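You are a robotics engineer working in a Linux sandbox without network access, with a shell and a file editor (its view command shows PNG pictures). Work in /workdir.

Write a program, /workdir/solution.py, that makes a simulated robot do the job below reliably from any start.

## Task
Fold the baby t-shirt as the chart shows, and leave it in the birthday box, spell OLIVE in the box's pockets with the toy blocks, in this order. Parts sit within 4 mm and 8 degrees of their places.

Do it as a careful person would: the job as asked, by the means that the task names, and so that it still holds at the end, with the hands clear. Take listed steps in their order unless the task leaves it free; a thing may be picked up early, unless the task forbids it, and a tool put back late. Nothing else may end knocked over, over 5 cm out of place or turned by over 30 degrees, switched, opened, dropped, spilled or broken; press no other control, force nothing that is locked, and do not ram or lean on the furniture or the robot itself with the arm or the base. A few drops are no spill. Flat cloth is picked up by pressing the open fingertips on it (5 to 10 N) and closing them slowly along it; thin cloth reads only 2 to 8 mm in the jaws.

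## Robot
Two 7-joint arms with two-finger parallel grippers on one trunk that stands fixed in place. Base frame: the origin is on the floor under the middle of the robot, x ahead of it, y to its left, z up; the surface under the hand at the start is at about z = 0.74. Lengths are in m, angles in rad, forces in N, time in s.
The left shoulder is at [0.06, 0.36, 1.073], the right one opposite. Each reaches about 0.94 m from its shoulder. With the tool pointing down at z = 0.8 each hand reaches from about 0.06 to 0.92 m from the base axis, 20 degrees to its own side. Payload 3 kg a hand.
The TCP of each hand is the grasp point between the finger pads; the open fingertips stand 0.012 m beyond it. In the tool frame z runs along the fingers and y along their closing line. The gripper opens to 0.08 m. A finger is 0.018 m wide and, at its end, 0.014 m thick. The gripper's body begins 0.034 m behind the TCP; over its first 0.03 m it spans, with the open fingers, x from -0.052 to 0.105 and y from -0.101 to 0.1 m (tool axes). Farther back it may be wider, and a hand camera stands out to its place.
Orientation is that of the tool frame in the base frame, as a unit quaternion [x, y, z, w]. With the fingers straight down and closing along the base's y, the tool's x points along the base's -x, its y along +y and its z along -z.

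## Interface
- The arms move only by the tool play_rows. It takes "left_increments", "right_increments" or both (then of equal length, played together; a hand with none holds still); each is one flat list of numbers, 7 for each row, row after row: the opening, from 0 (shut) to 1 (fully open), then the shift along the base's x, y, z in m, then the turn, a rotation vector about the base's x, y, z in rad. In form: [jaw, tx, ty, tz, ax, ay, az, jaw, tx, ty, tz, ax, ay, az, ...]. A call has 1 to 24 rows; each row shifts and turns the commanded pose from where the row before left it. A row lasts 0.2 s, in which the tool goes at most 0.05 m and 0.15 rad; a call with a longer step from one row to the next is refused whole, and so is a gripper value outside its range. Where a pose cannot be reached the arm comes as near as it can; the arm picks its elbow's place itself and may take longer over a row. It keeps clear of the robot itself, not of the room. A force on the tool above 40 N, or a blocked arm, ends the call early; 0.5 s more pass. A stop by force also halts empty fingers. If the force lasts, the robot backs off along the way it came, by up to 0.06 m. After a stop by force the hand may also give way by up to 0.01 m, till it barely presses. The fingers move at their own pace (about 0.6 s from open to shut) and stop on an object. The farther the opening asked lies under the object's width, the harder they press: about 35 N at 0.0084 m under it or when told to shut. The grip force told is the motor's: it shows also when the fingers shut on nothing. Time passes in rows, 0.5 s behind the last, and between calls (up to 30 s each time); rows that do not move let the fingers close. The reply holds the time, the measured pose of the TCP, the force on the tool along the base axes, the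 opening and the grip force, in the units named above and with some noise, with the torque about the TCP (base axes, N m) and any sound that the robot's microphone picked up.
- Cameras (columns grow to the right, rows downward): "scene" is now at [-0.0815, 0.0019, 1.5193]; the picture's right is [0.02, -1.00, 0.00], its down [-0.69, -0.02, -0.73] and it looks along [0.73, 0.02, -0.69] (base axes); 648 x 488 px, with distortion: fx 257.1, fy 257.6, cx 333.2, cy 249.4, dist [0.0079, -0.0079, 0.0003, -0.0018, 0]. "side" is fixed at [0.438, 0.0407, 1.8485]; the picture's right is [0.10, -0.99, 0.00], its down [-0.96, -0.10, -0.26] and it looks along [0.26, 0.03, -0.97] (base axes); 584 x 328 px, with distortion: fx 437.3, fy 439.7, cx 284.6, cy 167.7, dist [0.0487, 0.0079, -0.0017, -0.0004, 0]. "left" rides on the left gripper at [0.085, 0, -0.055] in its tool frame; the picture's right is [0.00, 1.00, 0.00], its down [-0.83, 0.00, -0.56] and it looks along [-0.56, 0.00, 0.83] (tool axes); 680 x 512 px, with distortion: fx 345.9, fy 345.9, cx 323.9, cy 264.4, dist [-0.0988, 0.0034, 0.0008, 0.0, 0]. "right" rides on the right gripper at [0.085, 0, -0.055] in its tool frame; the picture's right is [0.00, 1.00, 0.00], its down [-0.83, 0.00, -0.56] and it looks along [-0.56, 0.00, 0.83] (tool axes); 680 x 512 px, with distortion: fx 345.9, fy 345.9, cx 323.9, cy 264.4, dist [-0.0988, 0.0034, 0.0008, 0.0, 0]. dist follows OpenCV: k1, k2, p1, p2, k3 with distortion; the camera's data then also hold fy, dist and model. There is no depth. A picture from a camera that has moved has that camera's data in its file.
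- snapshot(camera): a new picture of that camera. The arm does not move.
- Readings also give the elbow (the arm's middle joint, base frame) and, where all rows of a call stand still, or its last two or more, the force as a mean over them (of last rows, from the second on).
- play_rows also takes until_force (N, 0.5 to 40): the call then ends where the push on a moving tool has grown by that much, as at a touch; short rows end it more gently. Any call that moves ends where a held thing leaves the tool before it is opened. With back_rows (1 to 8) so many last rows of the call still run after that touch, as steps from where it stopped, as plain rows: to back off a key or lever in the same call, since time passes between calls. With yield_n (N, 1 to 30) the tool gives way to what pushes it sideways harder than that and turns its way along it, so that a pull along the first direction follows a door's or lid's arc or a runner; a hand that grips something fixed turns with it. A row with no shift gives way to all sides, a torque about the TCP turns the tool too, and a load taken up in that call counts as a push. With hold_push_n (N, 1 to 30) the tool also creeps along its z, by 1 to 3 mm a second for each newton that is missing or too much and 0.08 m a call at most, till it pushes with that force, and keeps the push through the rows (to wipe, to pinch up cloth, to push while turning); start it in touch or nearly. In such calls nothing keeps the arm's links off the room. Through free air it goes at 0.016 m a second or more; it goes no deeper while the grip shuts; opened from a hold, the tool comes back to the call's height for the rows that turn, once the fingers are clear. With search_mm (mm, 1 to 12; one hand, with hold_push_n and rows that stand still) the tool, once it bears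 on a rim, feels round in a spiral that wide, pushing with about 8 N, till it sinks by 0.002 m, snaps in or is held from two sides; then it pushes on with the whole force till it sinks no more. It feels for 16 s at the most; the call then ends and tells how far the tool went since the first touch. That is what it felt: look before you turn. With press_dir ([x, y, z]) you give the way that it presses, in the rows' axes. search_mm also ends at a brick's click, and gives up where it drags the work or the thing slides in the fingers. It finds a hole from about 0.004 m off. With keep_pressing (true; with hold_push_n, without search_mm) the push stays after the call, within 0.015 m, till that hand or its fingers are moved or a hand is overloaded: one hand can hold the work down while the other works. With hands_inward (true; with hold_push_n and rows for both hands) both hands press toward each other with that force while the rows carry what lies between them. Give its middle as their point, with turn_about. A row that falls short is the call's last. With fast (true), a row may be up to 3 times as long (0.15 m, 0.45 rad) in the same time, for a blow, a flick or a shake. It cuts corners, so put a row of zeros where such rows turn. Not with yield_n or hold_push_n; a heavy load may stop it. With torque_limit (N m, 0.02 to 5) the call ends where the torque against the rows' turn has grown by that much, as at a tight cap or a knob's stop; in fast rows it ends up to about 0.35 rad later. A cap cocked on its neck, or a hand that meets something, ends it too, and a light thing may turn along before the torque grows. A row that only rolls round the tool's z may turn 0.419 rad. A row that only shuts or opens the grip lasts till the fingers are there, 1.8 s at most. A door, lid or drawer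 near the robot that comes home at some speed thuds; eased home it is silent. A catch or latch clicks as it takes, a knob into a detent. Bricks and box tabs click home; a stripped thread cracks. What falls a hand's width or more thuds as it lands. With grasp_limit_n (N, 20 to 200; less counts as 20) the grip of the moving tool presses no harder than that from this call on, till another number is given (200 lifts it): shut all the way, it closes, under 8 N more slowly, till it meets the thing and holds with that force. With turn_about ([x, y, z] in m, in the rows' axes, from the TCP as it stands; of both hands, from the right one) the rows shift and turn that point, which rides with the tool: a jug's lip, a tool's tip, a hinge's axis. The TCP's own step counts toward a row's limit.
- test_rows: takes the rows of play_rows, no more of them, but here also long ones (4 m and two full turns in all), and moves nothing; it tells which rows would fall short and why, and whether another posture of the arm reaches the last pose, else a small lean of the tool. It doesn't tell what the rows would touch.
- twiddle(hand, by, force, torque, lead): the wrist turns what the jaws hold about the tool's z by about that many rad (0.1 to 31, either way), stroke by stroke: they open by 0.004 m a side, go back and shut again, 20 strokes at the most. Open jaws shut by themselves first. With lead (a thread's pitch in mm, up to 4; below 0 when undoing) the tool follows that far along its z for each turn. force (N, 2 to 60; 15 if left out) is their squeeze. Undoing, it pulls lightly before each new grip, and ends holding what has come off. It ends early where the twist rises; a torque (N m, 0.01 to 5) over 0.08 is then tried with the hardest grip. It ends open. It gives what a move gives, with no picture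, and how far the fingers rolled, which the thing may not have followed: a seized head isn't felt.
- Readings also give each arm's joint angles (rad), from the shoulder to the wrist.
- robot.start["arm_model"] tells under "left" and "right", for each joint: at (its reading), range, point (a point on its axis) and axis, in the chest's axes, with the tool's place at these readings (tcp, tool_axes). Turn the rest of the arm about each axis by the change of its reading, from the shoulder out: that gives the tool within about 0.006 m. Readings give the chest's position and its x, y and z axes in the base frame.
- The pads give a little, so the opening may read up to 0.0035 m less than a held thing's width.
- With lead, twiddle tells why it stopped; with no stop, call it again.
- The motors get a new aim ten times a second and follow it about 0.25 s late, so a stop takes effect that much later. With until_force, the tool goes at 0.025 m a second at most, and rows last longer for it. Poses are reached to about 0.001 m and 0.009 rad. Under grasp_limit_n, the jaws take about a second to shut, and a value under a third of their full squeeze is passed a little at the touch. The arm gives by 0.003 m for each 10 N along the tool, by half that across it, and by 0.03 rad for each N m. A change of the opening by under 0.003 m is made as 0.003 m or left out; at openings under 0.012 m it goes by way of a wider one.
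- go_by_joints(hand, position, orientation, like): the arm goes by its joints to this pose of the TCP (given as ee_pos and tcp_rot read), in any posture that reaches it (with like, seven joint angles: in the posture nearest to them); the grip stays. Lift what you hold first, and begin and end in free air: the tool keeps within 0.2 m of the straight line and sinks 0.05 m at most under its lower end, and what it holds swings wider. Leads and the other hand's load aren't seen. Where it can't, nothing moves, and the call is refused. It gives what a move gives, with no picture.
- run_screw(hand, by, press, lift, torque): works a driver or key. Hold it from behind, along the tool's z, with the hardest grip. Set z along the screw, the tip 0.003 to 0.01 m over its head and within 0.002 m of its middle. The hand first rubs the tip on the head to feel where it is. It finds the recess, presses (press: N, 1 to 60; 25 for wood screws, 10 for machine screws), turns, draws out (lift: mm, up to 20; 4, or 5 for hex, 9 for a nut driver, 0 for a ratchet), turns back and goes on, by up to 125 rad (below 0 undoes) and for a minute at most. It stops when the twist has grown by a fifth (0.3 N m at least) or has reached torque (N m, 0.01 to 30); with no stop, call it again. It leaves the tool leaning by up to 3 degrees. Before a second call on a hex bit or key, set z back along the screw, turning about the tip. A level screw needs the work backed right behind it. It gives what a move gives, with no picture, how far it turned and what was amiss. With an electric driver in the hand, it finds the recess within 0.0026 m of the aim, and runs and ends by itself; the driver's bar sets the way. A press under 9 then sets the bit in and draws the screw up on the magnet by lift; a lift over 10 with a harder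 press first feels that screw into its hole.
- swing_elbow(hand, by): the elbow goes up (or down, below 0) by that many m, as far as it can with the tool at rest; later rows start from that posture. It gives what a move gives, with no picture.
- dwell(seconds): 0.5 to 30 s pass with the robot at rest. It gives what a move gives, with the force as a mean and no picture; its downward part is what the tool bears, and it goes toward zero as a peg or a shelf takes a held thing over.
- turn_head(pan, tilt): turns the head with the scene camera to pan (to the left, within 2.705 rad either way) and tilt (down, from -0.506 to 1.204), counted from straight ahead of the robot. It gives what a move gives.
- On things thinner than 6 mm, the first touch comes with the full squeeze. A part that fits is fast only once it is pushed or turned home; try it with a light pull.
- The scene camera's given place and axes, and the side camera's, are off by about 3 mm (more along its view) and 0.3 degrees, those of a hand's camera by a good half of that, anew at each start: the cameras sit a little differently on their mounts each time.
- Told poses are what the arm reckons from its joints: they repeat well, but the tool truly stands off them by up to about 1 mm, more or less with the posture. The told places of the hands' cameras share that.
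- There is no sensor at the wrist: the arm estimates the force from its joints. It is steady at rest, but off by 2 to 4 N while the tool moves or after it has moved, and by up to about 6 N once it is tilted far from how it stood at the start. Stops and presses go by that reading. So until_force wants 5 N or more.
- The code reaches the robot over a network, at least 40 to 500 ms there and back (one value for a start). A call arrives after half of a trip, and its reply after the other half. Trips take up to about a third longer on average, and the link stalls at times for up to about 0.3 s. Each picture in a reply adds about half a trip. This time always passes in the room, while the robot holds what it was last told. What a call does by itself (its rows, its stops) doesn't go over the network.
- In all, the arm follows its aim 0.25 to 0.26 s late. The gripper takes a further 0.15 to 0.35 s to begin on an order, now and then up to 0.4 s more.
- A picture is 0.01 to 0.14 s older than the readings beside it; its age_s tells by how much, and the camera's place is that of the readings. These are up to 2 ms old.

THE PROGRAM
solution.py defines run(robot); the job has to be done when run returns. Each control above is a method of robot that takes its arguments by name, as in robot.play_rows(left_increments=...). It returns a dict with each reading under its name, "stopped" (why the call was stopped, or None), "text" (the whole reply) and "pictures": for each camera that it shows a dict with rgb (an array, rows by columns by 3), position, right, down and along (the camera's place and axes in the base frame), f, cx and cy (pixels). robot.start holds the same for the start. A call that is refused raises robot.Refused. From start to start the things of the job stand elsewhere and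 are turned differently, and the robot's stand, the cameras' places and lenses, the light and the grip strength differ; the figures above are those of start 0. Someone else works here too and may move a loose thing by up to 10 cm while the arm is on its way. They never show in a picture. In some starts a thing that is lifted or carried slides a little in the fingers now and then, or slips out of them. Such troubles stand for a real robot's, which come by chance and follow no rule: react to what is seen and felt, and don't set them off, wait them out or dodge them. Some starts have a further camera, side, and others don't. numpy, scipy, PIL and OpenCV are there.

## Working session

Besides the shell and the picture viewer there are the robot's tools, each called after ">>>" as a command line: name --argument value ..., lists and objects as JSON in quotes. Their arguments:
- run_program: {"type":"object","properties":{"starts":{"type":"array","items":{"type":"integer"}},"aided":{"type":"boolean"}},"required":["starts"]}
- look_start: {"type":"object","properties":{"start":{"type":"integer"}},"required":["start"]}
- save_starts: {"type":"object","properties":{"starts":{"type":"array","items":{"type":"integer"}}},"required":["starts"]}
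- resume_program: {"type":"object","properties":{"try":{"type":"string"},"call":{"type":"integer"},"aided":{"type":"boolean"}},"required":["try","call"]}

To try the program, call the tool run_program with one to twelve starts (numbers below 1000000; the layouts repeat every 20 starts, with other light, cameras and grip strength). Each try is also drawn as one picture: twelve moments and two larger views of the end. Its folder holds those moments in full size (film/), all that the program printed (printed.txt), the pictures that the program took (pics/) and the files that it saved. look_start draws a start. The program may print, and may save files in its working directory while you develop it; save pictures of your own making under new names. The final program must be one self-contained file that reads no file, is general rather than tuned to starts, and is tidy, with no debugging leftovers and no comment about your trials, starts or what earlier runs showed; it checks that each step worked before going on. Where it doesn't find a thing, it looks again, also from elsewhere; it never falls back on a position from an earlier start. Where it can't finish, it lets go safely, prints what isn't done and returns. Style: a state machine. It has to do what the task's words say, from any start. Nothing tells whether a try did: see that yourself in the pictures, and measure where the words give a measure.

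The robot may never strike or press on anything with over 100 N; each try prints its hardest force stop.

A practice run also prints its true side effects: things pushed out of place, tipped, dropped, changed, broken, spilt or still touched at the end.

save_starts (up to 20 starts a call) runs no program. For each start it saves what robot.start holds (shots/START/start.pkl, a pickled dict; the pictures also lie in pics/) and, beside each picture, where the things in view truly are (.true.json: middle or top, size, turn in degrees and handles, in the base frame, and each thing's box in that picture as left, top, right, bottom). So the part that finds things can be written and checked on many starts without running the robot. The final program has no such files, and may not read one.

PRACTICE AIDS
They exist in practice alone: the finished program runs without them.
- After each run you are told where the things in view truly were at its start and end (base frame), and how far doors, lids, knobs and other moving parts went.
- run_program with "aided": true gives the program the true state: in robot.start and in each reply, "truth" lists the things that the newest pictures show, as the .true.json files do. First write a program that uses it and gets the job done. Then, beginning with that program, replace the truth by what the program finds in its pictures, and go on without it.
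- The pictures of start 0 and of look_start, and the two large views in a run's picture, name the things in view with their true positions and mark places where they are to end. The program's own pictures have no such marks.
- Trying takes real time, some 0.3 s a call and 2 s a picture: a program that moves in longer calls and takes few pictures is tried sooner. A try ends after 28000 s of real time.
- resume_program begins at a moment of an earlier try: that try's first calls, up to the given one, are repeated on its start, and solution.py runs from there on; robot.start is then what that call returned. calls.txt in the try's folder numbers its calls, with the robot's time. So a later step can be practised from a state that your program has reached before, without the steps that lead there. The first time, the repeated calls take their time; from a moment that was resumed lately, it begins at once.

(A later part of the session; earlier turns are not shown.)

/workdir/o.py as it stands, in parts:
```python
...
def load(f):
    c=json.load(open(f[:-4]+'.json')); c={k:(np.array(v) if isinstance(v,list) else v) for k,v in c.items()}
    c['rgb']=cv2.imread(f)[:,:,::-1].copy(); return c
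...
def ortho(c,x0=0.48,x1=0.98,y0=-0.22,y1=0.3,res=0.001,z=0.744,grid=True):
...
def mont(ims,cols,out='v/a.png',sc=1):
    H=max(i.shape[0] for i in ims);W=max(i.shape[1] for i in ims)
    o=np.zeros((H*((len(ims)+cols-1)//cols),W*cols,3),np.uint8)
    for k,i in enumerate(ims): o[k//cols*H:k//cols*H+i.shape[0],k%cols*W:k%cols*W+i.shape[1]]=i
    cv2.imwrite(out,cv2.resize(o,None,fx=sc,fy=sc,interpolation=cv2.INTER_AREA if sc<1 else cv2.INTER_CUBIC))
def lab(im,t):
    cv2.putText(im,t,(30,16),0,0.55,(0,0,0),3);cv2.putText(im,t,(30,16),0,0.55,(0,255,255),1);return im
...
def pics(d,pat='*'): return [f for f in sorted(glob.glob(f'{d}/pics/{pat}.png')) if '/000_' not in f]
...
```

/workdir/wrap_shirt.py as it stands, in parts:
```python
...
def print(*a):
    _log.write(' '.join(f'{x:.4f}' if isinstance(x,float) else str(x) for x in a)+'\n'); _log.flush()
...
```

```bash
cd /workdir && cat seq9.py; cat tf3.py; cat o.py; ls runs/024_start3 runs/024_start3/pics | head -40; cat runs/024_start3/log.txt | cut -c1-260
```

```text
import o,sys,cv2,numpy as np,re
run,sc=sys.argv[1],float(sys.argv[2]); S=sys.argv[3]; n=int(sys.argv[4]); a=int(sys.argv[5]) if len(sys.argv)>5 else 0
ims=[]
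for d in o.runs(run):
    k=d.split('start')[-1]
    if S!='all' and k not in S.split(','): continue
    fs=[f for f in o.pics(d) if 'scene' not in f][a:a+n]; row=[]
    for f in fs:
        c=o.load(f); y=-0.2*(int(k)%20==9)
        row.append(o.lab(o.ortho(c,x0=0.47,x1=0.92,y0=-0.2+y,y1=0.32+y,res=0.001/sc,z=0.744,grid=sc>0.7),k+' '+f.split('/')[-1][:3]))
    ims+=row+[np.zeros((5,5,3),np.uint8)]*(n-len(row))
o.mont(ims,n if n>1 else 4)
import o,re,sys,numpy as np,cv2
import vis as S
ims=[]
for run,ks,idx in (('023','0',(1,3,4)),('023','10',(1,4,6,7)),('022','1',(1,2)),('022','5',(4,)),('022','11',(2,5))):
    d=f'runs/{run}_start{ks}'; L=open(d+'/log.txt').read().split('\n')
    T=[eval(l.split('truth')[1]) for l in L if 'own_corners' in l]; fs=[f for f in o.pics(d) if 'scene' not in f]
    for i in idx:
        c=o.load(fs[i]); res=0.0006; im=o.ortho(c,x0=0.5,x1=0.84,y0=-0.17,y1=0.1,res=res,z=0.746,grid=False)
        im=cv2.convertScaleAbs(im,alpha=1.7,beta=-70)
        for p in T[i]['own_corners'][:2]: cv2.circle(im,(int((0.1-p[1])/res),int((0.84-p[0])/res)),4,(0,0,255),1); cv2.putText(im,'%d'%((p[2]-0.74)*1000),(int((0.1-p[1])/res)+8,int((0.84-p[0])/res)),0,0.5,(0,0,255),1)
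        ims.append(o.lab(im,f'{run} {ks} r{i}'))
o.mont(ims,4)
for run in ('018','023'):
  for d in o.runs(run):
    L=open(d+'/log.txt').read().split('\n'); T=[eval(l.split('truth')[1]) for l in L if 'own_corners' in l]; fs=[f for f in o.pics(d) if 'scene' not in f]
    if len(fs)<2: continue
    t=[t for t in T if t['lies_open']>0.5][0]; c=np.array(t['own_corners'])
    ol=S.shirt_outline(o.load(fs[1]),np.array(t['neck'][:2])+(0.05,-0.17),0.744); p=S.extreme(ol,(-0.8,-1))
    print(d[5:],'near corner true',c[1],'off',((c[1,:2]-p)*1000).round(),'sleeve',c[2])
import cv2,numpy as np,sys,glob,os,json
def load(f):
    c=json.load(open(f[:-4]+'.json')); c={k:(np.array(v) if isinstance(v,list) else v) for k,v in c.items()}
    c['rgb']=cv2.imread(f)[:,:,::-1].copy(); return c
def project(c,P):
    d=P-c['position']; z=d@c['along']; z=np.maximum(z,1e-3); x=d@c['right']/z; y=d@c['down']/z
    k1,k2,p1,p2,k3=c['dist']; r2=np.minimum(x*x+y*y,2.5); g=1+k1*r2+k2*r2*r2
    return np.stack([c['cx']+c['f']*(x*g+2*p1*x*y+p2*(r2+2*x*x)),c['cy']+c['fy']*(y*g+p1*(r2+2*y*y)+2*p2*x*y)],-1)
def ortho(c,x0=0.48,x1=0.98,y0=-0.22,y1=0.3,res=0.001,z=0.744,grid=True):
    X,Y=np.meshgrid(np.arange(x1,x0,-res),np.arange(y1,y0,-res),indexing='ij')
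    uv=project(c,np.stack([X,Y,np.full_like(X,z)],-1)).astype(np.float32)
    im=cv2.remap(c['rgb'][:,:,::-1],uv[...,0],uv[...,1],cv2.INTER_CUBIC)
    if grid:
        for x in np.arange(np.ceil(x0*20)/20,x1,0.05):
            for y in np.arange(np.ceil(y0*20)/20,y1,0.05):
                cv2.circle(im,(int(round((y1-y)/res)),int(round((x1-x)/res))),1,(0,0,255),-1)
        for x in np.arange(np.ceil(x0*10)/10,x1,0.1): cv2.putText(im,f'{x:.1f}',(0,int((x1-x)/res)+4),0,0.4,(0,0,255),1)
        for y in np.arange(np.ceil(y0*10)/10,y1,0.1): cv2.putText(im,f'{y:.1f}',(int((y1-y)/res)-10,im.shape[0]-4),0,0.4,(0,0,255),1)
    return im
def mont(ims,cols,out='v/a.png',sc=1):
    H=max(i.shape[0] for i in ims);W=max(i.shape[1] for i in ims)
    o=np.zeros((H*((len(ims)+cols-1)//cols),W*cols,3),np.uint8)
    for k,i in enumerate(ims): o[k//cols*H:k//cols*H+i.shape[0],k%cols*W:k%cols*W+i.shape[1]]=i
    cv2.imwrite(out,cv2.resize(o,None,fx=sc,fy=sc,interpolation=cv2.INTER_AREA if sc<1 else cv2.INTER_CUBIC))
def lab(im,t):
    cv2.putText(im,t,(30,16),0,0.55,(0,0,0),3);cv2.putText(im,t,(30,16),0,0.55,(0,255,255),1);return im
def runs(n): return sorted(glob.glob(f'runs/{n}_*'),key=lambda d:int(''.join(ch for ch in d.split('start')[-1] if ch.isdigit()) or 0))
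def pics(d,pat='*'): return [f for f in sorted(glob.glob(f'{d}/pics/{pat}.png')) if '/000_' not in f]
def view(f,mode):
    c=load(f)
    if mode=='o': im=ortho(c,**({'y0':-0.42,'y1':0.1} if f.split('/')[1].endswith('start9') else {}))
    else:
        im=c['rgb'][:,:,::-1].copy()
        if 'left' in f or 'right' in f: im=cv2.resize(cv2.rotate(im,cv2.ROTATE_180),(520,392),interpolation=cv2.INTER_AREA)
        elif 'scene' in f:
            u,v=project(c,np.array([0.68,0.04,0.92])).astype(int); w=int(c['f']*0.4)
            im=cv2.resize(im[max(v-w,0):v+w,max(u-w,0):u+w],(500,500),interpolation=cv2.INTER_CUBIC)
    return lab(im,f.split('/')[1].split('_')[-1]+' '+os.path.basename(f)[:-4])
if __name__=='__main__':
    # o.py run cols scale spec...   spec = pattern:index:mode
    ims=[]
    for d in runs(sys.argv[1]) if not os.path.isdir(sys.argv[1]) else [sys.argv[1]]:
        for sp in sys.argv[4:]:
            pat,idx,mode=sp.split(':'); fs=pics(d,'*'+pat)
            if idx!='a':
                try: fs=[fs[int(idx)]]
                except IndexError: ims.append(np.zeros((10,10,3),np.uint8)); continue
            ims+=[view(f,mode) for f in fs]
    mont(ims,int(sys.argv[2]),sc=float(sys.argv[3]))
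runs/024_start3:
calls.txt
film
film.png
log.txt
pics
printed.txt
solution.py

runs/024_start3/pics:
000_left.json
000_left.png
000_right.json
000_right.png
000_scene.json
000_scene.png
000_side.json
000_side.png
002_left.json
002_left.png
015_left.json
015_left.png
023_left.json
023_left.png
030_left.json
030_left.png
040_left.json
040_left.png
048_left.json
048_left.png
055_left.json
055_left.png
065_left.json
065_left.png
072_left.json
072_left.png
079_left.json
079_left.png
088_left.json
088_left.png
exp 3 [('H',), ('M', 'y', {}), ('M', 'y', {}), ('N', 'y', {'d': 0.085, 'e': 0.085})]
round ('H',)
      truth {'top_z': 0.802, 'own_corners': [[0.739, 0.002, 0.742], [0.781, 0.033, 0.762], [0.884, 0.055, 0.743], [0.702, 0.171, 0.741]], 'lies_open': 0.27, 'neck': [0.86, 0.099, 0.748]}
    pinch {'left': (array([  0.6952,   0.1572,   0.756 , -89.9187,  -0.088 ,   9.6551]), 0.0019, 27.8), 'right': (array([  0.7388,   0.0065,   0.756 ,  89.756 ,   0.3027, -10.2208]), 0.0046, 28.1)}
      truth {'top_z': 0.766, 'own_corners': [[0.78, -0.077, 0.748], [0.61, -0.151, 0.742], [0.504, 0.083, 0.686], [0.845, 0.186, 0.749]], 'lies_open': 0.9, 'neck': [0.637, 0.198, 0.742]}
    flat [0.6371 0.2117] 103.5475 0.6949 far [0.1383 0.1957 0.1333 0.1274 0.1151 0.0974]
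    hem 0.2058 0.6949
round ('M', 'y', {})
  slid
      truth {'top_z': 0.762, 'own_corners': [[0.826, -0.103, 0.751], [0.635, -0.14, 0.742], [0.529, 0.118, 0.746], [0.931, 0.145, 0.749]], 'lies_open': 0.94, 'neck': [0.729, 0.198, 0.742]}
    flat [0.7293 0.2092] 92.7013 0.7555 far [0.1432 0.1963 0.1338 0.1285 0.1176 0.1068]
  slid
      truth {'top_z': 0.762, 'own_corners': [[0.827, -0.104, 0.751], [0.635, -0.141, 0.742], [0.529, 0.118, 0.746], [0.933, 0.144, 0.749]], 'lies_open': 0.94, 'neck': [0.73, 0.198, 0.742]}
    flat [0.7311 0.2086] 92.3693 0.7555 far [0.1448 0.197  0.1349 0.1288 0.1193 0.1078]
    pinch {'left': (array([  0.5304,   0.0985,   0.7548, -90.    ,   0.1621,  -0.3242]), 0.0019, 28.1), 'right': (array([ 0.6429, -0.1318,  0.7565,  0.    , -0.    ,  0.1146]), 0.0019, 27.8)}
      truth {'top_z': 0.763, 'own_corners': [[0.57, -0.127, 0.753], [0.779, -0.088, 0.752], [0.837, 0.186, 0.753], [0.498, 0.11, 0.67]], 'lies_open': 0.92, 'neck': [0.629, 0.217, 0.742]}
    flat [0.6282 0.2281] 99.4026 0.8860 far [0.1511 0.1987 0.1317 0.124  0.1175 0.1065]
    hem 0.2216 0.8860
round ('M', 'y', {})
  slid
      truth {'top_z': 0.763, 'own_corners': [[0.63, -0.116, 0.753], [0.848, -0.103, 0.754], [0.936, 0.158, 0.753], [0.53, 0.136, 0.749]], 'lies_open': 0.97, 'neck': [0.733, 0.218, 0.742]}
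    flat [0.7307 0.2277] 92.8302 0.8577 far [0.1498 0.2037 0.1722 0.1247 0.1177 0.1128]
  slid
      truth {'top_z': 0.763, 'own_corners': [[0.63, -0.116, 0.753], [0.846, -0.103, 0.753], [0.936, 0.158, 0.753], [0.53, 0.136, 0.749]], 'lies_open': 0.97, 'neck': [0.733, 0.218, 0.742]}
    flat [0.7296 0.2277] 92.9666 0.8540 far [0.1497 0.2046 0.1729 0.1243 0.1172 0.1121]
    pinch {'left': (array([  0.5304,   0.1176,   0.7552, -90.    ,  -0.081 ,  -0.081 ]), 0.0019, 27.8), 'right': (array([ 0.6364, -0.1105,  0.7569, -0.1146, -0.1146,  0.0001]), 0.0019, 28.9)}
      truth {'top_z': 0.758, 'own_corners': [[0.793, -0.095, 0.757], [0.559, -0.118, 0.75], [0.502, 0.124, 0.664], [0.84, 0.184, 0.752]], 'lies_open': 0.93, 'neck': [0.63, 0.221, 0.742]}
    flat [0.633  0.2318] 96.5997 1.0000 far [0.1529 0.1953 0.1321 0.1303 0.1267 0.1235]
    hem 0.2434 1.0000
round ('N', 'y', {'d': 0.085, 'e': 0.085})
  slid
      truth {'top_z': 0.758, 'own_corners': [[0.852, -0.108, 0.757], [0.614, -0.101, 0.75], [0.526, 0.159, 0.744], [0.935, 0.16, 0.751]], 'lies_open': 0.99, 'neck': [0.733, 0.227, 0.742]}
    flat [0.7338 0.236 ] 89.2090 0.9745 far [0.1539 0.1995 0.1323 0.1309 0.1278 0.1246]
  slid
      truth {'top_z': 0.758, 'own_corners': [[0.866, -0.102, 0.756], [0.628, -0.106, 0.749], [0.529, 0.154, 0.744], [0.938, 0.164, 0.75]], 'lies_open': 0.99, 'neck': [0.733, 0.228, 0.742]}
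    flat [0.7346 0.2365] 91.2465 0.9708 far [0.1473 0.2003 0.1312 0.1291 0.1278 0.1255]
    pinch {'left': (array([  0.5374,   0.1389,   0.7546, -90.1621,  -0.4051,   0.0816]), 0.0027, 28.4), 'right': (array([ 0.6285, -0.1044,  0.7554, -0.1146,  0.2291, -0.1148]), 0.0019, 27.9)}
    top [  0.8232   0.199    1.1619 -79.9652 -11.7816   2.3883] [  0.8707  -0.0665   1.0801   9.9089 -25.2329  -8.9211]
      truth {'top_z': 0.766, 'own_corners': [[0.711, -0.089, 0.742], [0.513, -0.135, 0.742], [0.499, 0.102, 0.592], [0.768, 0.139, 0.753]], 'lies_open': 0.73, 'neck': [0.56, 0.197, 0.742]}
    flat [0.5629 0.2063] 95.8147 0.5579 far [0.1373 0.2043 0.1681 0.1308 0.1296 0.0714]
    hem 0.2206 0.5579
real 852.1178
```

```bash
cd /workdir && cat > t11.py <<'E'
import o,sys,cv2,numpy as np
ims=[]
for k,idx in ((3,(1,4,7)),(4,(1,4,7)),(29,(1,4,7))):
    d=f'runs/024_start{k}'; fs=[f for f in o.pics(d) if 'scene' not in f]
    L=open(d+'/log.txt').read().split('\n'); T=[eval(l.split('truth')[1]) for l in L if 'own_corners' in l]
    print(k,len(fs),len(T),[t['lies_open'] for t in T])
    for i in idx:
        y=-0.2*(k==29); res=0.0008
        im=o.ortho(o.load(fs[i]),x0=0.49,x1=0.9,y0=-0.19+y,y1=0.3+y,res=res,z=0.746,grid=False)
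        for p in T[i]['own_corners']: cv2.circle(im,(int((0.3+y-p[1])/res),int((0.9-p[0])/res)),4,(0,0,255),1); cv2.putText(im,'%d'%((p[2]-0.74)*1000),(int((0.3+y-p[1])/res)+8,int((0.9-p[0])/res)),0,0.5,(0,0,255),1)
        ims.append(o.lab(im,f'{k} {i}'))
o.mont(ims,3)
E
python3 t11.py
```

```text
3 11 11 [0.27, 0.9, 0.94, 0.94, 0.92, 0.97, 0.97, 0.93, 0.99, 0.99, 0.73]
4 10 10 [0.27, 0.89, 0.93, 0.94, 0.95, 0.99, 0.99, 0.94, 0.98, 0.87]
29 8 8 [0.27, 0.83, 0.91, 0.89, 0.98, 0.9, 0.97, 0.71]
```

View /workdir/v/a.png

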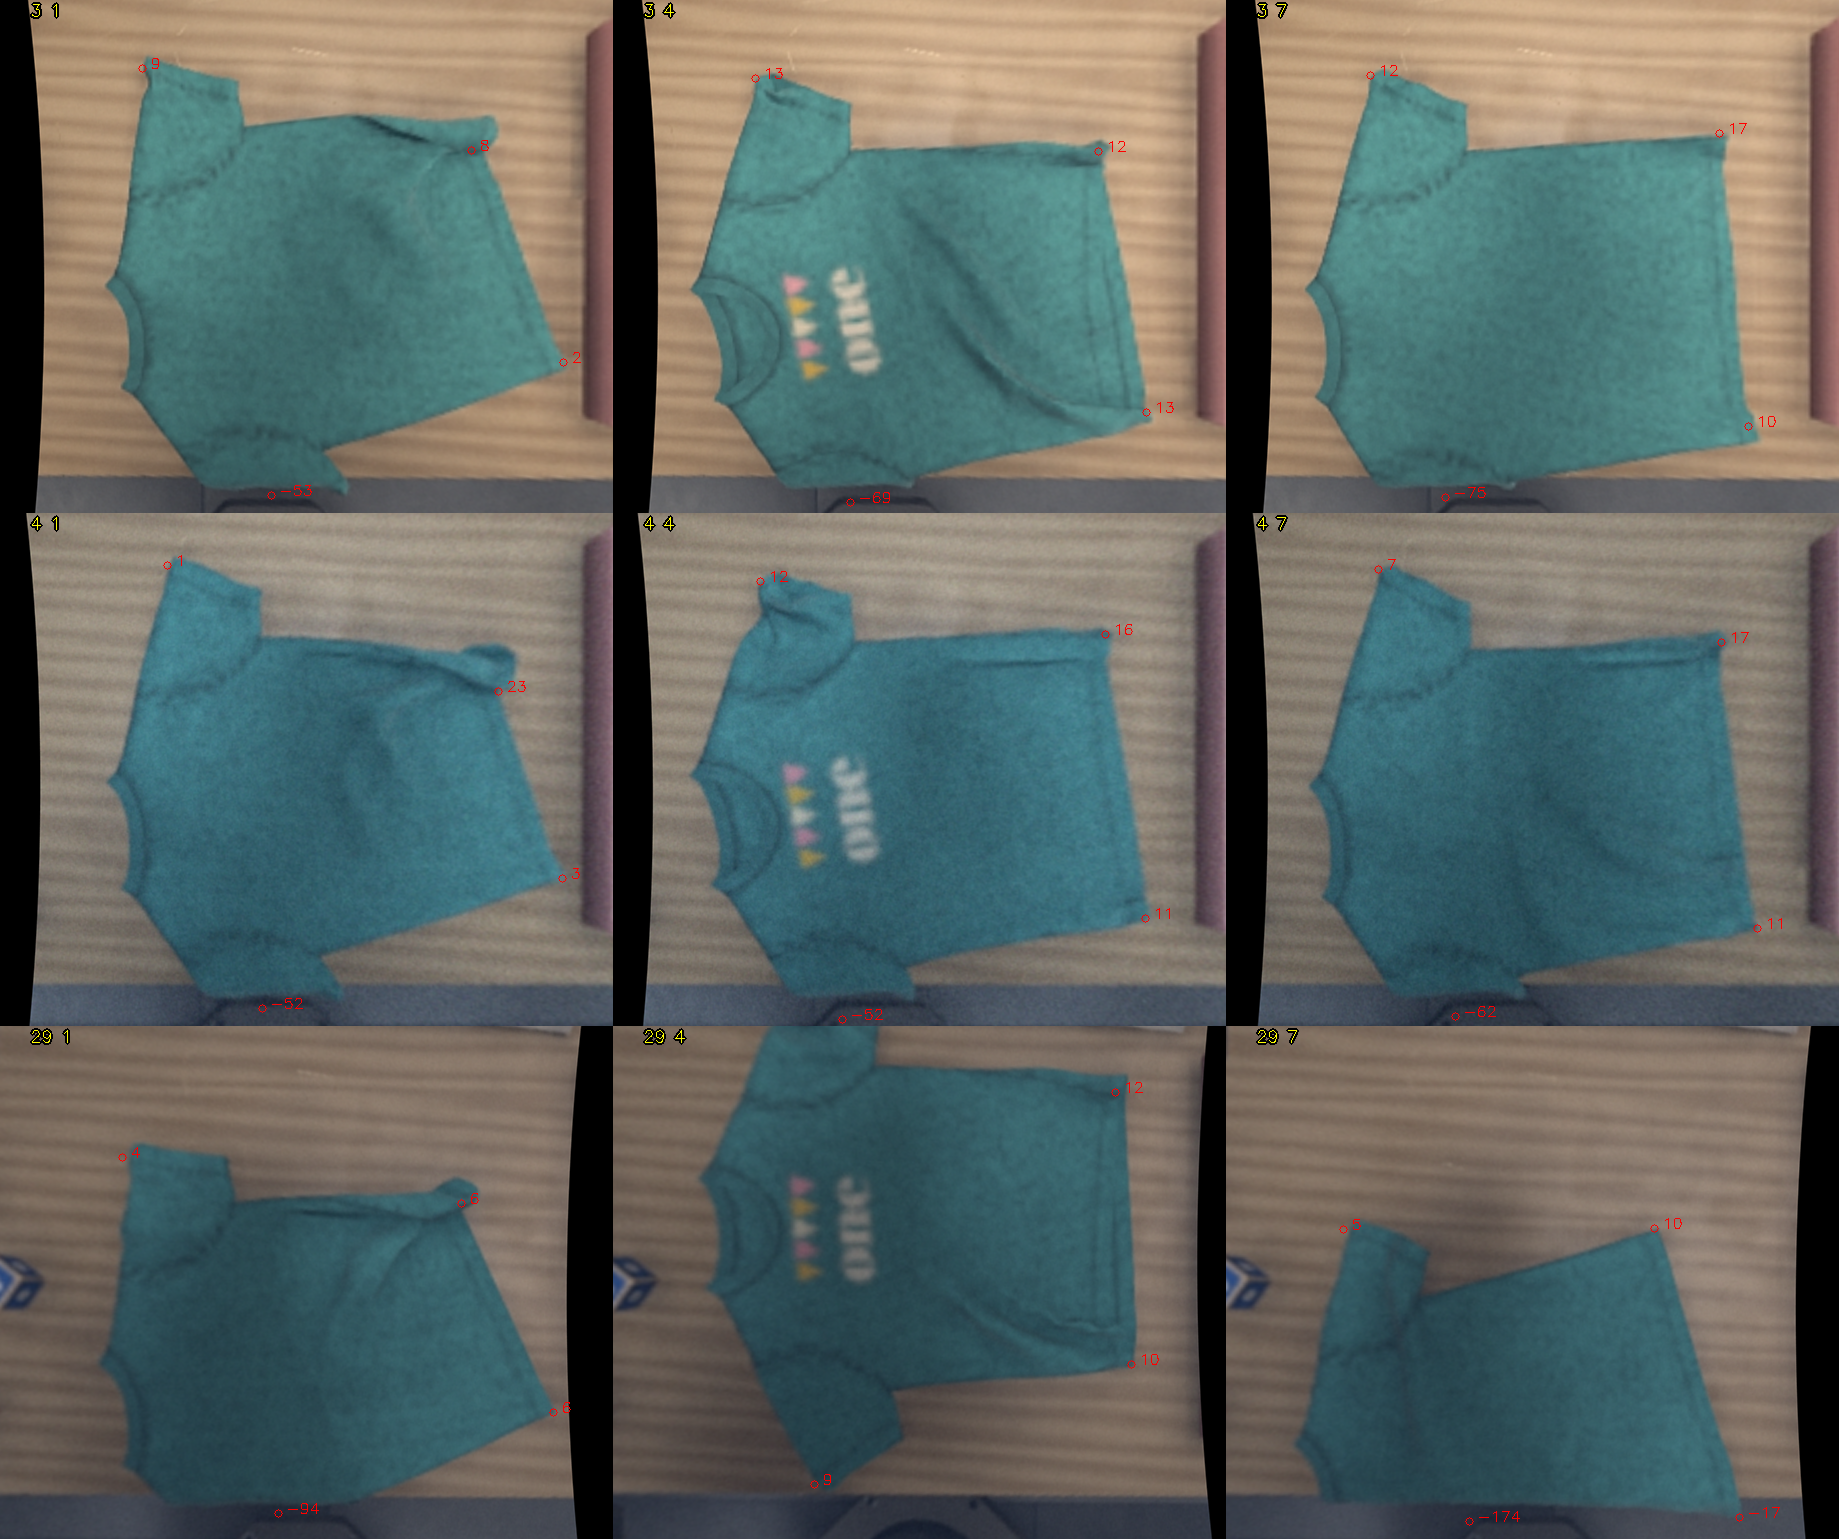

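```bash
cd /workdir && cat src/a_base.py
```

```text
"""Fold the baby t-shirt into the birthday box, then spell OLIVE in the box's pockets.

The job is two state machines, FoldShirt and SpellName. Every state looks, acts and names the next state;
the next look is the check of what the last state did.
Lengths are in m, angles in degrees, forces in N.
"""
from collections import Counter, namedtuple

import cv2
import numpy as np
from scipy.optimize import least_squares, minimize
from scipy.spatial import cKDTree
from scipy.spatial.transform import Rotation

# ---------------------------------------------------------------- robot and table

HANDS = ("left", "right")
SIDE = {"left": 1, "right": -1}
SHOULDER = {"left": np.array([0.06, 0.36, 1.073]), "right": np.array([0.06, -0.36, 1.073])}
WRIST_BACK, WRIST_ASIDE, MAX_STRETCH = 0.207, 0.088, 0.708
CAMERA_ON_TOOL = np.array([0.085, 0.0, -0.055])
FINGERS_DOWN = Rotation.from_quat([0, 1, 0, 0])
FULL_OPENING = 0.08
TABLE = 0.74


class Trouble(Exception):
    """A step did not work out."""


class Slipped(Trouble):
    """What a hand held has left it."""


# ---------------------------------------------------------------- plane geometry

def unit(v):
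    v = np.asarray(v, float)
    return v / max(np.linalg.norm(v), 1e-9)


def heading(angle):
    return np.array([np.cos(np.radians(angle)), np.sin(np.radians(angle))])


def angle_of(v):
    return np.degrees(np.arctan2(v[1], v[0]))


def turned(points, angle):
    c, s = heading(angle)
    return np.asarray(points, float) @ np.array([[c, s], [-s, c]])


def wrapped(angle, middle=0.0, period=360.0):
    return (angle - middle + period / 2) % period - period / 2 + middle


def extreme(points, direction):
    return points[np.argmax(points @ np.asarray(direction, float))]


class Frame:
    """A place on the table: an origin, an axis u, and an axis v to the left of u."""

    def __init__(self, origin, angle):
        self.origin, self.angle = np.array(origin, float), float(angle)
        self.u, self.v = heading(angle), heading(angle + 90)

    def world(self, points):
        return turned(points, self.angle) + self.origin

    def local(self, points):
        return turned(np.asarray(points) - self.origin, -self.angle)

    def toward(self, other, part):
        return Frame(self.origin + part * (other.origin - self.origin),
                     self.angle + part * wrapped(other.angle - self.angle))


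# ---------------------------------------------------------------- arms

def pose(place, z, yaw, lean=(0, 0)):
    """A tool pose. At yaw 0 the jaws close along y; lean tells where the wrist tips, and how far."""
    return np.array([place[0], place[1], z, yaw, lean[0], lean[1]], float)


def raised(p, by):
    return p + [0, 0, by, 0, 0, 0]


def at_height(p, z):
    return raised(p, z - p[2])


def swing(lean):
    lean = np.radians(lean)
    return Rotation.from_rotvec(np.stack([-lean[..., 1], lean[..., 0], 0 * lean[..., 0]], -1))


def rotation_of(p):
    return swing(p[4:]) * Rotation.from_euler("z", p[3], degrees=True) * FINGERS_DOWN


def stretch(hand, position, leans):
    """How far the arm has to stretch for a tool position, for each of the leans."""
    axis = swing(leans).apply([0, 0, -1])
    back = SHOULDER[hand] - (position - WRIST_BACK * axis)
    along = (back * axis).sum(-1)
    aside = np.linalg.norm(back - along[..., None] * axis, axis=-1)
    return np.hypot(along, aside - WRIST_ASIDE)


def in_reach(hand, p):
    """The pose, leaned toward the shoulder as far as is needed to reach it."""
    leans = p[4:] + np.arange(0, 56, 0.5)[:, None] * unit(SHOULDER[hand][:2] - p[:2])
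    good = stretch(hand, p[:3], leans) <= MAX_STRETCH
    if not good.any():
        raise Trouble(f"{np.round(p[:3], 2)} is out of the {hand} hand's reach")
    return np.concatenate([p[:4], leans[np.argmax(good)]])


def distance_from(hand, place):
    return np.linalg.norm(place[:2] - SHOULDER[hand][:2])


def easy_yaw(hand, place):
    """The yaw in the middle of the wrist's range at a place."""
    return angle_of(place[:2] - SHOULDER[hand][:2]) - 45 * SIDE[hand]


def camera_pose(place, z, yaw, tip=0.0):
    """The tool pose that puts a hand's camera at a place, tipped toward looking straight down."""
    p = pose(place, z, yaw, tip * heading(yaw))
    p[:3] -= rotation_of(p).apply(CAMERA_ON_TOOL)
    return p


class Arms:
    """Moves the two hands through poses and keeps the newest readings."""

    def __init__(self, robot):
        self.robot = robot
        self.reading = robot.start if "left_ee_pos" in robot.start else robot.dwell(seconds=0.5)
        self.jaw = {h: 0.0 if self.grip(h) > 3 else min(1.0, self.width(h) / FULL_OPENING) for h in HANDS}
        self.mount_errors = {h: [] for h in HANDS}

    def width(self, hand):
        return self.reading[hand + "_width"]

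    def grip(self, hand):
        return self.reading[hand + "_grip_force"]

    def pose(self, hand):
        rotation = Rotation.from_quat(self.reading[hand + "_tcp_rot"])
        up = -rotation.apply([0, 0, 1])
        lean = np.degrees(np.arccos(min(up[2], 1.0))) * unit(up[:2])
        ahead = -(swing(lean).inv() * rotation).apply([1, 0, 0])
        position = np.array(self.reading[hand + "_ee_pos"])
        return np.array([*position, wrapped(angle_of(ahead), easy_yaw(hand, position)), *lean])

    def picture(self, camera):
        """A new picture; that of a hand's camera comes with the camera's corrected place."""
        picture = self.robot.snapshot(camera=camera)["pictures"][camera]
        if camera not in HANDS:
            return picture
        errors = self.mount_errors[camera]
        if self.width(camera) > FULL_OPENING - 0.0005:
            errors.append(mount_error(picture))
        if not errors:
            return picture
        shift = rotation_of(self.pose(camera)).apply(np.median(errors, axis=0))
        return dict(picture, position=np.asarray(picture["position"]) + shift)

    def play(self, rows, **options):
        """Plays rows (a list for each hand); tells why they were stopped, or None."""
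        count = len(next(iter(rows.values())))
        for first in range(0, count, 24):
            part = {h: rows[h][first:first + 24] for h in rows}
            increments = {h + "_increments": [float(x) for row in part[h] for x in row] for h in part}
            self.reading = self.robot.play_rows(**increments, **options)
            self.jaw.update({h: part[h][-1][0] for h in part})
            if self.reading["stopped"]:
                return self.reading["stopped"]
        return None

    def set_jaws(self, hands, *openings, **options):
        return self.play({h: [[opening] + [0] * 6 for opening in openings] for h in hands}, **options)

    @staticmethod
    def leg(hand, start, end, count):
        """Shifts and turns that lead from one pose to another in so many rows."""
        poses = [start] + [in_reach(hand, start + (end - start) * k / count) for k in range(1, count)] + [end]
        turns = [rotation_of(p) for p in poses]
        return np.array([[*(q[:3] - p[:3]), *(b * a.inv()).as_rotvec()]
                         for p, q, a, b in zip(poses, poses[1:], turns, turns[1:])])

    def move(self, paths, jaw=None, step=0.049, exact=True, **options):
        """Takes each hand through its list of poses, in step with the other."""
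        now = {h: self.pose(h) for h in paths}
        rows = {h: [] for h in paths}
        for goals in zip(*paths.values()):
            goal = {h: in_reach(h, p) for h, p in zip(paths, goals)}
            count = int(max(max(np.linalg.norm(goal[h][:3] - now[h][:3]) / step,
                                np.linalg.norm(goal[h][3:] - now[h][3:]) / 8.4) for h in paths)) + 1
            while True:
                legs = {h: self.leg(h, now[h], goal[h], count) for h in paths}
                if max(np.linalg.norm(leg[:, 3:], axis=1).max() for leg in legs.values()) < 0.149:
                    break
                count += 1
                if count > 80:
                    raise Trouble("there is no smooth way to a pose")
            for h in paths:
                opening = jaw.get(h) if isinstance(jaw, dict) else jaw
                rows[h] += [[self.jaw[h] if opening is None else opening, *row] for row in legs[h]]
            now = goal
        stopped = self.play(rows, **options)
        if stopped and "left the tool" in stopped:
            raise Slipped(stopped)
        if stopped and "until_force" not in options:
            raise Trouble(stopped)
        if exact and not options and any(np.linalg.norm(self.pose(h)[:3] - now[h][:3]) > 0.01 for h in paths):
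            raise Trouble("a hand fell short of its pose")
        return stopped

    def go(self, hand, *poses, **options):
        return self.move({hand: poses}, **options)

    def rise(self, hands, z):
        low = [h for h in hands if self.pose(h)[2] < z - 0.005]
        if low:
            self.move({h: [at_height(self.pose(h), z)] for h in low})

    def let_go(self):
        """Opens the hands a little where they are and lifts them clear."""
        self.play({h: [[min(1.0, self.width(h) / FULL_OPENING + 0.25)] + [0] * 6] for h in HANDS})
        self.rise(HANDS, 0.86)


# ---------------------------------------------------------------- pictures

def project(picture, points):
    """Pixels of points in the base frame."""
    ray = points - np.asarray(picture["position"])
    depth = np.maximum(ray @ np.asarray(picture["along"]), 1e-3)
    x, y = ray @ np.asarray(picture["right"]) / depth, ray @ np.asarray(picture["down"]) / depth
    k1, k2, p1, p2, k3 = picture.get("dist", [0] * 5)
    r2 = np.minimum(x * x + y * y, 2.5)
    gain = 1 + r2 * (k1 + r2 * (k2 + r2 * k3))
    column = picture["cx"] + picture["f"] * (x * gain + 2 * p1 * x * y + p2 * (r2 + 2 * x * x))
    row = picture["cy"] + picture.get("fy", picture["f"]) * (y * gain + p1 * (r2 + 2 * y * y) + 2 * p2 * x * y)
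    return np.stack([column, row], -1)


def colours_at(picture, points):
    """The picture's colours at a two-dimensional array of points; black where it does not reach."""
    pixels = project(picture, points).astype(np.float32)
    return cv2.remap(picture["rgb"], pixels[..., 0], pixels[..., 1], cv2.INTER_LINEAR).astype(np.float32)


def peak_of(values, places):
    k = int(np.clip(np.argmax(values), 1, len(values) - 2))
    before, top, after = values[k - 1:k + 2]
    return places[k] + (places[1] - places[0]) * np.clip(0.5 * (after - before) / max(2 * top - before - after, 1e-9), -1, 1)


def mount_error(picture):
    """How far a hand's camera sits off its told place (tool axes), from where it sees the open pads."""
    face, pad_back, pad_end = 0.009, 0.04956, 0.0104
    camera = dict(picture, position=CAMERA_ON_TOOL, right=[0, 1, 0], down=[-0.829, 0, -0.559], along=[-0.559, 0, 0.829])
    z, y = np.arange(-0.008, 0.022, 0.0002), np.arange(-0.06, 0.06, 0.0002)
    zs, ys = np.meshgrid(z, y, indexing="ij")
    grey = cv2.GaussianBlur(colours_at(camera, np.dstack([0 * ys + face, ys, zs])).mean(-1), (0, 0), 2)
    rise_z, rise_y = np.gradient(np.log(grey + 10))
    backs, ends = [], []
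    for side in (1, -1):
        near = np.abs(side * y - pad_back) < 0.0045
        backs.append(peak_of(side * rise_y[(z > -0.002) & (z < 0.005)].mean(0)[near], y[near]))
        near = np.abs(z - pad_end) < 0.006
        profile = rise_z[:, np.abs(backs[-1] - side * 0.0045 - y) < 0.0025].mean(1)[near]
        ends.append((profile.max(), peak_of(profile, z[near])))
    scale = (backs[0] - backs[1]) / 2 / pad_back
    error = [(CAMERA_ON_TOOL[0] - face) * (1 / scale - 1), -np.mean(backs) / scale,
             pad_end - CAMERA_ON_TOOL[2] - (max(ends)[1] - CAMERA_ON_TOOL[2]) / scale]
    return np.clip(error, -0.004, 0.004)


class TopView:
    """A picture redrawn as seen from straight above, true to scale at height z. Rows run along x."""

    def __init__(self, picture, z, middle, half, pixel=0.001, blur=1.0):
        self.pixel = pixel
        self.corner = np.asarray(middle, float) - half
        x, y = (np.arange(0, 2 * h, pixel) for h in np.broadcast_to(half, 2))
        self.places = np.stack(np.meshgrid(x, y, indexing="ij"), -1) + self.corner
        image = colours_at(picture, np.dstack([self.places, np.full(self.places.shape[:2], z)]))
        self.seen = image.sum(-1) > 0
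        self.image = cv2.GaussianBlur(image, (0, 0), blur)
        self.r, self.g, self.b = np.moveaxis(self.image / (self.image.sum(-1, keepdims=True) + 20), -1, 0)

    def outlines(self, mask, least_area=0.0):
        """The outlines of a mask's patches, the largest first."""
        contours, _ = cv2.findContours(mask.astype(np.uint8), cv2.RETR_EXTERNAL, cv2.CHAIN_APPROX_NONE)
        contours = [c for c in contours if cv2.contourArea(c) * self.pixel ** 2 > least_area]
        return [c[:, 0, ::-1] * self.pixel + self.corner for c in sorted(contours, key=cv2.contourArea, reverse=True)]

    def sample(self, layer, places):
        """A layer of this view at a two-dimensional array of places."""
        cells = ((places - self.corner) / self.pixel).astype(np.float32)
        return cv2.remap(layer.astype(np.float32), cells[..., 1], cells[..., 0], cv2.INTER_LINEAR,
                         borderMode=cv2.BORDER_REPLICATE)

    def best_frame(self, layer, points, weights, guess, shift, turn):
        """The frame near a guess in which the weighted points gather the most of a layer, and that sum."""
        grid = np.linspace(-1, 1, 9)
        offsets = np.stack(np.meshgrid(grid, grid), -1).reshape(-1, 1, 2)
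        while shift > self.pixel / 3:
            angles = guess.angle + turn * grid[::2]
            sums = np.array([self.sample(layer, guess.origin + shift * offsets + turned(points, a)) @ weights
                             for a in angles])
            i, k = np.unravel_index(np.argmax(sums), sums.shape)
            guess = Frame(guess.origin + shift * offsets[k, 0], angles[i])
            shift, turn = shift / 2.5, turn / 2
        return guess, sums[i, k]


def opened(mask, size):
    return cv2.morphologyEx(mask.astype(np.uint8), cv2.MORPH_OPEN, np.ones((size, size))) > 0


def closed(mask, size):
    return cv2.morphologyEx(mask.astype(np.uint8), cv2.MORPH_CLOSE, np.ones((size, size))) > 0


def area_of(outline):
    return cv2.contourArea(outline.astype(np.float32))


def middle_of(outline):
    moments = cv2.moments((outline * 1000).astype(np.float32))
    return np.array([moments["m10"], moments["m01"]]) / moments["m00"] / 1000
```

```bash
cd /workdir && cat src/b_shirt_vision.py src/c_box_vision.py src/d_room.py src/dd_machine.py src/g_run.py wrap_shirt.py exp023.py
```

```text
# ---------------------------------------------------------------- seeing the shirt

# The flat shirt's left half: u runs from the hem to the collar, whose tips lie at u = 0.
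SHIRT_HALF = np.array([[-0.012, 0.0], [-0.008, 0.028], [0.0, 0.042], [-0.022, 0.075], [-0.073, 0.205],
                       [-0.146, 0.172], [-0.141, 0.131], [-0.340, 0.124], [-0.340, 0.0]])
SHIRT_LENGTH, HEM_HALF = 0.34, 0.124


def along_polygon(corners, spacing=0.005):
    return np.concatenate([np.linspace(a, b, int(np.linalg.norm(b - a) / spacing) + 1, endpoint=False)
                           for a, b in zip(corners, corners[1:])])


SHIRT_EDGE = np.concatenate([along_polygon(SHIRT_HALF), along_polygon(SHIRT_HALF * [1, -1])])


def shirt_outline(picture, near, z, pixel=0.001, half=0.33):
    view = TopView(picture, z, near, half, pixel)
    teal = (view.g - view.r > 0.07) & (np.abs(view.b - view.g) < 0.065)
    outlines = view.outlines(opened(teal, 3), 0.008)
    return outlines[0] if outlines else None


def table_edge(picture, y):
    """The x at which the wood begins, or None."""
    view = TopView(picture, TABLE, (0.55, y), (0.2, 0.25), 0.002)
    wood = (view.r - view.b > 0.035) & (view.r > view.g)
    floor = view.seen & (view.b > view.r - 0.01) & (view.g - view.r < 0.05)
    steps = np.array([(wood[k:k + 6].mean(0) * floor[k - 6:k].mean(0)).mean() for k in range(6, len(wood) - 6)])
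    return view.places[6 + np.argmax(steps), 0, 0] if steps.max() > 0.15 else None


def fit_shirt(outline, edge, template, guesses):
    """Lays the flat shirt's edge on an outline; gives its frame and the share of the edge that fits."""
    tree = cKDTree(outline)

    def misses(x):
        points = Frame(x[:2], x[2]).world(template)
        return np.where(points[:, 0] > edge + 0.005, tree.query(points)[0], 0.004)

    def share(x):
        on_table = Frame(x[:2], x[2]).world(template)[:, 0] > edge + 0.005
        return (misses(x)[on_table] < 0.007).sum() / max(on_table.sum(), 0.7 * len(template))

    fits = []
    for guess in guesses:
        x = np.array([*guess.origin, guess.angle])
        for scale in (0.02, 0.003):
            x = least_squares(misses, x, loss="cauchy", f_scale=scale, x_scale=[0.01, 0.01, 3],
                              diff_step=1e-3, max_nfev=25).x
        fits.append(x)
    best = max(fits, key=share)
    return Frame(best[:2], best[2]), share(best)


def reach_at(points, u, side, band=0.004):
    """How far an outline (in a frame's axes) reaches to one side at a given u."""
    near = points[np.abs(points[:, 0] - u) < band]
    if not len(near):
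        raise Trouble("the shirt is shorter than it should be")
    return (side * near[:, 1]).max()


def end_at(points, v, side):
    """How far an outline (in a frame's axes) reaches ahead (side 1) or back (-1) at a given v."""
    return side * reach_at(points[:, ::-1], v, side)


def fit_band(outline, angle, trim=(0.02, 0.04)):
    """The frame of a band of cloth that runs about along angle, with its origin in the middle."""
    frame = Frame(middle_of(outline), angle)
    for _ in range(3):
        points = frame.local(outline)
        stations = np.linspace(points[:, 0].min() + trim[0], points[:, 0].max() - trim[1], 20)
        middles = [(reach_at(points, u, 1) - reach_at(points, u, -1)) / 2 for u in stations]
        slope, offset = np.polyfit(stations, middles, 1)
        frame = Frame(frame.world([0, offset]), frame.angle + np.degrees(np.arctan(slope)))
    return frame




def widths_of(points):
    """A band's widths from its shoulders to its other end."""
    stations = np.linspace(points[:, 0].max() - 0.04, points[:, 0].min() + 0.015, 7)
    return np.array([reach_at(points, u, 1) + reach_at(points, u, -1) for u in stations])
# ---------------------------------------------------------------- seeing the box

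# The box's frame has its origin in the middle pocket; u points from the box's front to its back.
BOX_MIDDLE, BOX_FRONT, BOX_BACK, BOX_SIDE = -0.116, -0.267, 0.035, 0.126
BOX_FLOOR, RIM, POCKET_FLOOR = 0.744, 0.772, 0.762
POCKETS = np.array([[0.0, 0.096 - 0.048 * k] for k in range(5)])
POCKET = 0.033


def square(side, count=8):
    """Points on a square's sides, clear of its corners."""
    line = np.stack([np.full(count, side / 2), np.linspace(-0.012, 0.012, count)], -1)
    return np.concatenate([turned(line, a) for a in (0, 90, 180, 270)])


def pink_places(picture, near, half, pixel):
    view = TopView(picture, RIM, near, half, pixel, blur=0.7)
    pink = (view.r - view.g > 0.035) & (view.r - view.g < 0.17) & (view.b - view.g > -0.012) & (view.r > view.b)
    count, labels, stats, _ = cv2.connectedComponentsWithStats(closed(pink, 5).astype(np.uint8))
    long_ones = [k for k in range(1, count) if stats[k, 2:4].max() * pixel > 0.09]
    return view.places[np.isin(labels, long_ones) & pink]


def fit_pockets(picture, guess, which, shift, pixel):
    """The box's frame from the rims of some pockets, and how clearly they showed."""
    view = TopView(picture, RIM, guess.origin, 0.15, pixel)
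    gap = 2 * pixel
    points = np.concatenate([POCKETS[k] + square(POCKET + side * gap) for side in (1, -1) for k in which])
    weights = np.repeat([2, -2], len(points) // 2) / len(points)
    green = np.where(view.seen, view.image[..., 1], np.median(view.image[..., 1]))
    return view.best_frame(np.log(green + 10), points, weights, guess, shift, 2.0)


def find_box(picture, near, empty=range(5)):
    """The box's frame, in a picture taken from above it; or None."""
    pink = pink_places(picture, near, 0.28, 0.001)
    if len(pink) < 500:
        return None
    angle = wrapped(cv2.minAreaRect(pink.astype(np.float32))[2], 0, 90)
    low, high = np.percentile(turned(pink, -angle), (0.5, 99.5), axis=0)
    if abs(high[1] - low[1] - 2 * BOX_SIDE - 0.008) > 0.015:
        return None
    frame = Frame(turned([low[0] - BOX_FRONT + 0.004, (low[1] + high[1]) / 2], angle), angle)
    if not len(empty):
        return frame
    frame, clearness = fit_pockets(picture, frame, empty, 0.008, 0.001)
    return frame if clearness > 0.08 else None


def rough_box(picture):
    """The box's frame to within a few centimetres, from afar; or None."""
    pink = pink_places(picture, (0.73, -0.1), (0.22, 0.65), 0.003)
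    if len(pink) < 30:
        return None
    pink = pink[np.abs(pink[:, 1] - np.median(pink[:, 1])) < 2.2 * BOX_SIDE]
    return Frame((pink[:, 0].min() - BOX_FRONT + 0.02, (pink[:, 1].min() + pink[:, 1].max()) / 2), 0)
# ---------------------------------------------------------------- where things are

class Room:
    """Keeps track of the table's edge, the heap and the box."""

    def __init__(self, arms):
        self.arms = arms
        self.heap = self.edge = self.box = None
        self.read_scene(arms.robot.start["pictures"].get("scene") or arms.picture("scene"))
        for pan in (0.0, -0.4, 0.4):
            if self.heap is not None and self.edge and self.box:
                return
            self.look_round(pan)
        if self.heap is None or not self.edge or not self.box:
            raise Trouble("the shirt, the table or the box is not to be seen")

    def read_scene(self, picture):
        outline = shirt_outline(picture, (0.72, 0.0), 0.76, 0.003, (0.25, 0.7))
        if outline is not None:
            self.heap = middle_of(outline)
            self.edge = self.edge or table_edge(picture, self.heap[1])
        self.box = rough_box(picture) or self.box

    def look_round(self, pan):
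        """Looks with the head's camera, with the hands out of its way."""
        self.arms.rise(HANDS, 0.9)
        self.arms.move({h: [pose((0.4, 0.55 * SIDE[h]), 1.0, 0)] for h in HANDS}, exact=False)
        self.arms.robot.turn_head(pan=pan, tilt=0.8)
        self.read_scene(self.arms.picture("scene"))

    def look_at_box(self, empty=range(5)):
        """Finds the box anew with the right hand's camera, and gives the picture."""
        for attempt, z in enumerate((1.08, 1.18, 1.1)):
            if attempt == 2:
                self.look_round(-0.3)
            middle = self.box.world([BOX_MIDDLE, 0])
            self.arms.go("right", camera_pose(middle - (0.065, 0), z, 0, 16), jaw=1.0)
            picture = self.arms.picture("right")
            box = find_box(picture, middle, empty)
            print("    box", box and (box.origin, box.angle))
            if box:
                self.box = box
                return picture
        raise Trouble("the box is not to be seen")
# ---------------------------------------------------------------- the state machine

class Machine:
    """Runs states: each is a method that does one step and returns the next state, or None at the end."""

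    MOST_STEPS, MOST_TROUBLES = 40, 8

    def __init__(self, arms, room):
        self.arms, self.room = arms, room
        self.visits = Counter()

    def recover(self, state):
        """Makes the hands safe after a state went wrong, and names the state to go on with."""
        self.arms.let_go()
        return state

    def run(self, state):
        troubles, failed = 0, False
        while state:
            if sum(self.visits.values()) >= self.MOST_STEPS or troubles > self.MOST_TROUBLES:
                raise Trouble(f"too many tries; the last step was {state.__name__}")
            try:
                if failed:
                    state, failed = self.recover(state), False
                print(f"{self.arms.reading['time_s']:.0f} s: {state.__name__}")
                self.visits[state.__name__] += 1
                state = state()
            except (Trouble, self.arms.robot.Refused) as trouble:
                print("   ", trouble)
                troubles, failed = troubles + 1, True
# ---------------------------------------------------------------- the job

def run(robot):
    arms = Arms(robot)
    undone = {"shirt": ["the shirt is not folded into the box"], "name": ["the name is not spelled"]}
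    try:
        room = Room(arms)
        shirt = FoldShirt(arms, room)
        shirt.run(shirt.open_heap)
        undone["shirt"] = shirt.faults
        name = SpellName(arms, room)
        try:
            name.run(name.survey)
        finally:
            undone["name"] = [f"the {letter} is not in its pocket" for letter in NAME if letter not in name.seated]
    except Exception as trouble:
        print("Giving up:", repr(trouble))
    try:
        arms.let_go()
    except (Trouble, robot.Refused) as trouble:
        print("The hands could not be lifted clear:", trouble)
    undone = undone["shirt"] + undone["name"]
    print("Not done: " + "; ".join(undone) + "." if undone else "Done.")


# ---- experiment wrapper
import time, traceback, builtins
_log=open('log.txt','w')
np.set_printoptions(precision=4,suppress=True,linewidth=200)
def print(*a):
    _log.write(' '.join(f'{x:.4f}' if isinstance(x,float) else str(x) for x in a)+'\n'); _log.flush()
IDS= {0: [0.6577, -0.0452, 1.0077], 1: [0.6605, -0.153, 1.0781], 2: [0.5659, -0.1448, 1.0394], 3: [0.5265, -0.13, 1.0866], 4: [0.5378, -0.1067, 1.015], 5: [0.6299, -0.1142, 1.0629], 6: [0.6469, -0.1997, 1.0478], 7: [0.5886, -0.1674, 1.0523], 8: [0.6442, -0.1307, 1.0904], 9: [0.5019, -0.229, 1.0721], 10: [0.4821, -0.0498, 1.0445], 11: [0.6222, -0.1398, 1.0833], 12: [0.6463, -0.1083, 1.0255], 13: [0.5315, -0.1118, 1.0808], 14: [0.6714, -0.1139, 1.0905], 15: [0.48, -0.0727, 1.0371], 16: [0.6711, -0.1308, 1.0329], 17: [0.4089, -0.039, 1.0803], 18: [0.5803, -0.1012, 1.0886], 19: [0.5134, -0.0854, 0.9853]}
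IDS.update({29:[0.5908, -0.3212, 1.0407],49:[0.5285, -0.2181, 1.0253]})
SHIRT_LOG=True
def sid(robot):
    p=np.array(robot.start['right_ee_pos'])
    return min(IDS,key=lambda k:np.linalg.norm(p-IDS[k]))
class Spy:
    def __init__(s,robot): s.r=robot; s.start=robot.start; s.Refused=robot.Refused; s.truth=None; s.last=robot.start; s.n=0
    def __getattr__(s,n):
        def f(**k):
            r=getattr(s.r,n)(**k); s.n+=1
            try:
                if 'left_ee_pos' in r: s.last=r
                if r.get('stopped') and 'as much as was asked' not in r['stopped']: print('    STOP',s.n,r['stopped'][:110])
                if r.get('truth'):
                    s.truth=r['truth']
                    if n=='snapshot' and k['camera']!='scene':
                        for t in r['truth']:
                            if 'block' in t['name'] and np.linalg.norm(np.array(t['centre'][:2])-s.last[k['camera']+'_ee_pos'][:2])<0.04: print('      tb',t['name'][:3],t['centre'],t['yaw']+90,t['tilt'])
                            if 'birth' in t['name'] and 'centre' in t and k['camera']=='right': print('      tbox',t.get('centre'),t.get('yaw'))
                            if 'shirt' in t['name'] and SHIRT_LOG and str(t)!=getattr(s,'__dict__').get('seen'): s.seen=str(t); print('      truth',{k:t[k] for k in ('top_z','own_corners','lies_open','neck','size') if k in t})
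            except Exception as e: print('spy',repr(e))
            return r
        return f
A=dict(RESPREAD=(0.27,0.07,0.06,0.305)); B=dict(RESPREAD=(0.27,0.05,0.04,0.305))
V={0:{},1:{},2:{},3:{},4:A,5:A,6:B,8:B,10:{},9:{},29:{},49:B}
def postures(arms,job):
    for x,y,ang,splay in ((0.7,-0.074,22,8),(0.7,-0.074,35,8),(0.7,-0.074,10,8),(0.7,-0.05,0,8),(0.73,-0.074,22,8),(0.7,-0.074,22,14),(0.7,-0.11,35,10),(0.7,-0.11,45,8),(0.7,-0.05,22,8)):
        fr=Frame((x,y),ang); g=np.array([[-0.161,0.052],[-0.161,-0.052]]); P=side_by_side(fr,g,0.76,splay)
        try:
            arms.rise(HANDS,0.86); arms.move({h:[job.rest(h)] for h in HANDS},jaw=0.3)
            job.come_down(P,0.3)
            print('posture',x,y,ang,splay,{h:((arms.pose(h)-P[h])[:3]*1000).round() for h in HANDS},arms.reading['left_elbow'],arms.reading['right_elbow'])
            path=[P,side_by_side(fr,g-(0.07,0),0.768,splay),side_by_side(fr,g+(0.08,0),0.88,splay),side_by_side(fr,g+(0.23,0),0.772,splay)]
            rows={}
            for h in HANDS:
                ps=[arms.pose(h)]+[q[h] for q in path]
                rows[h+'_increments']=[float(v) for a,b in zip(ps,ps[1:]) for r in arms.leg(h,a,b,3) for v in (0.0,*r)]
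            print('    ',arms.robot.test_rows(**rows)['text'][:600])
        except Exception as e: print('posture',x,y,ang,repr(e))
def run(robot):
    k=sid(robot); t0=time.time(); print('exp',k,V[k])
    for n,v in V[k].items(): setattr(FoldShirt,n,v)
    try:
        arms=Arms(Spy(robot)); room=Room(arms); job=FoldShirt(arms,room)
        if k==9: postures(arms,job)
        else: job.run(job.open_heap)
    except Exception: print(traceback.format_exc())
    print('real',time.time()-t0)
```

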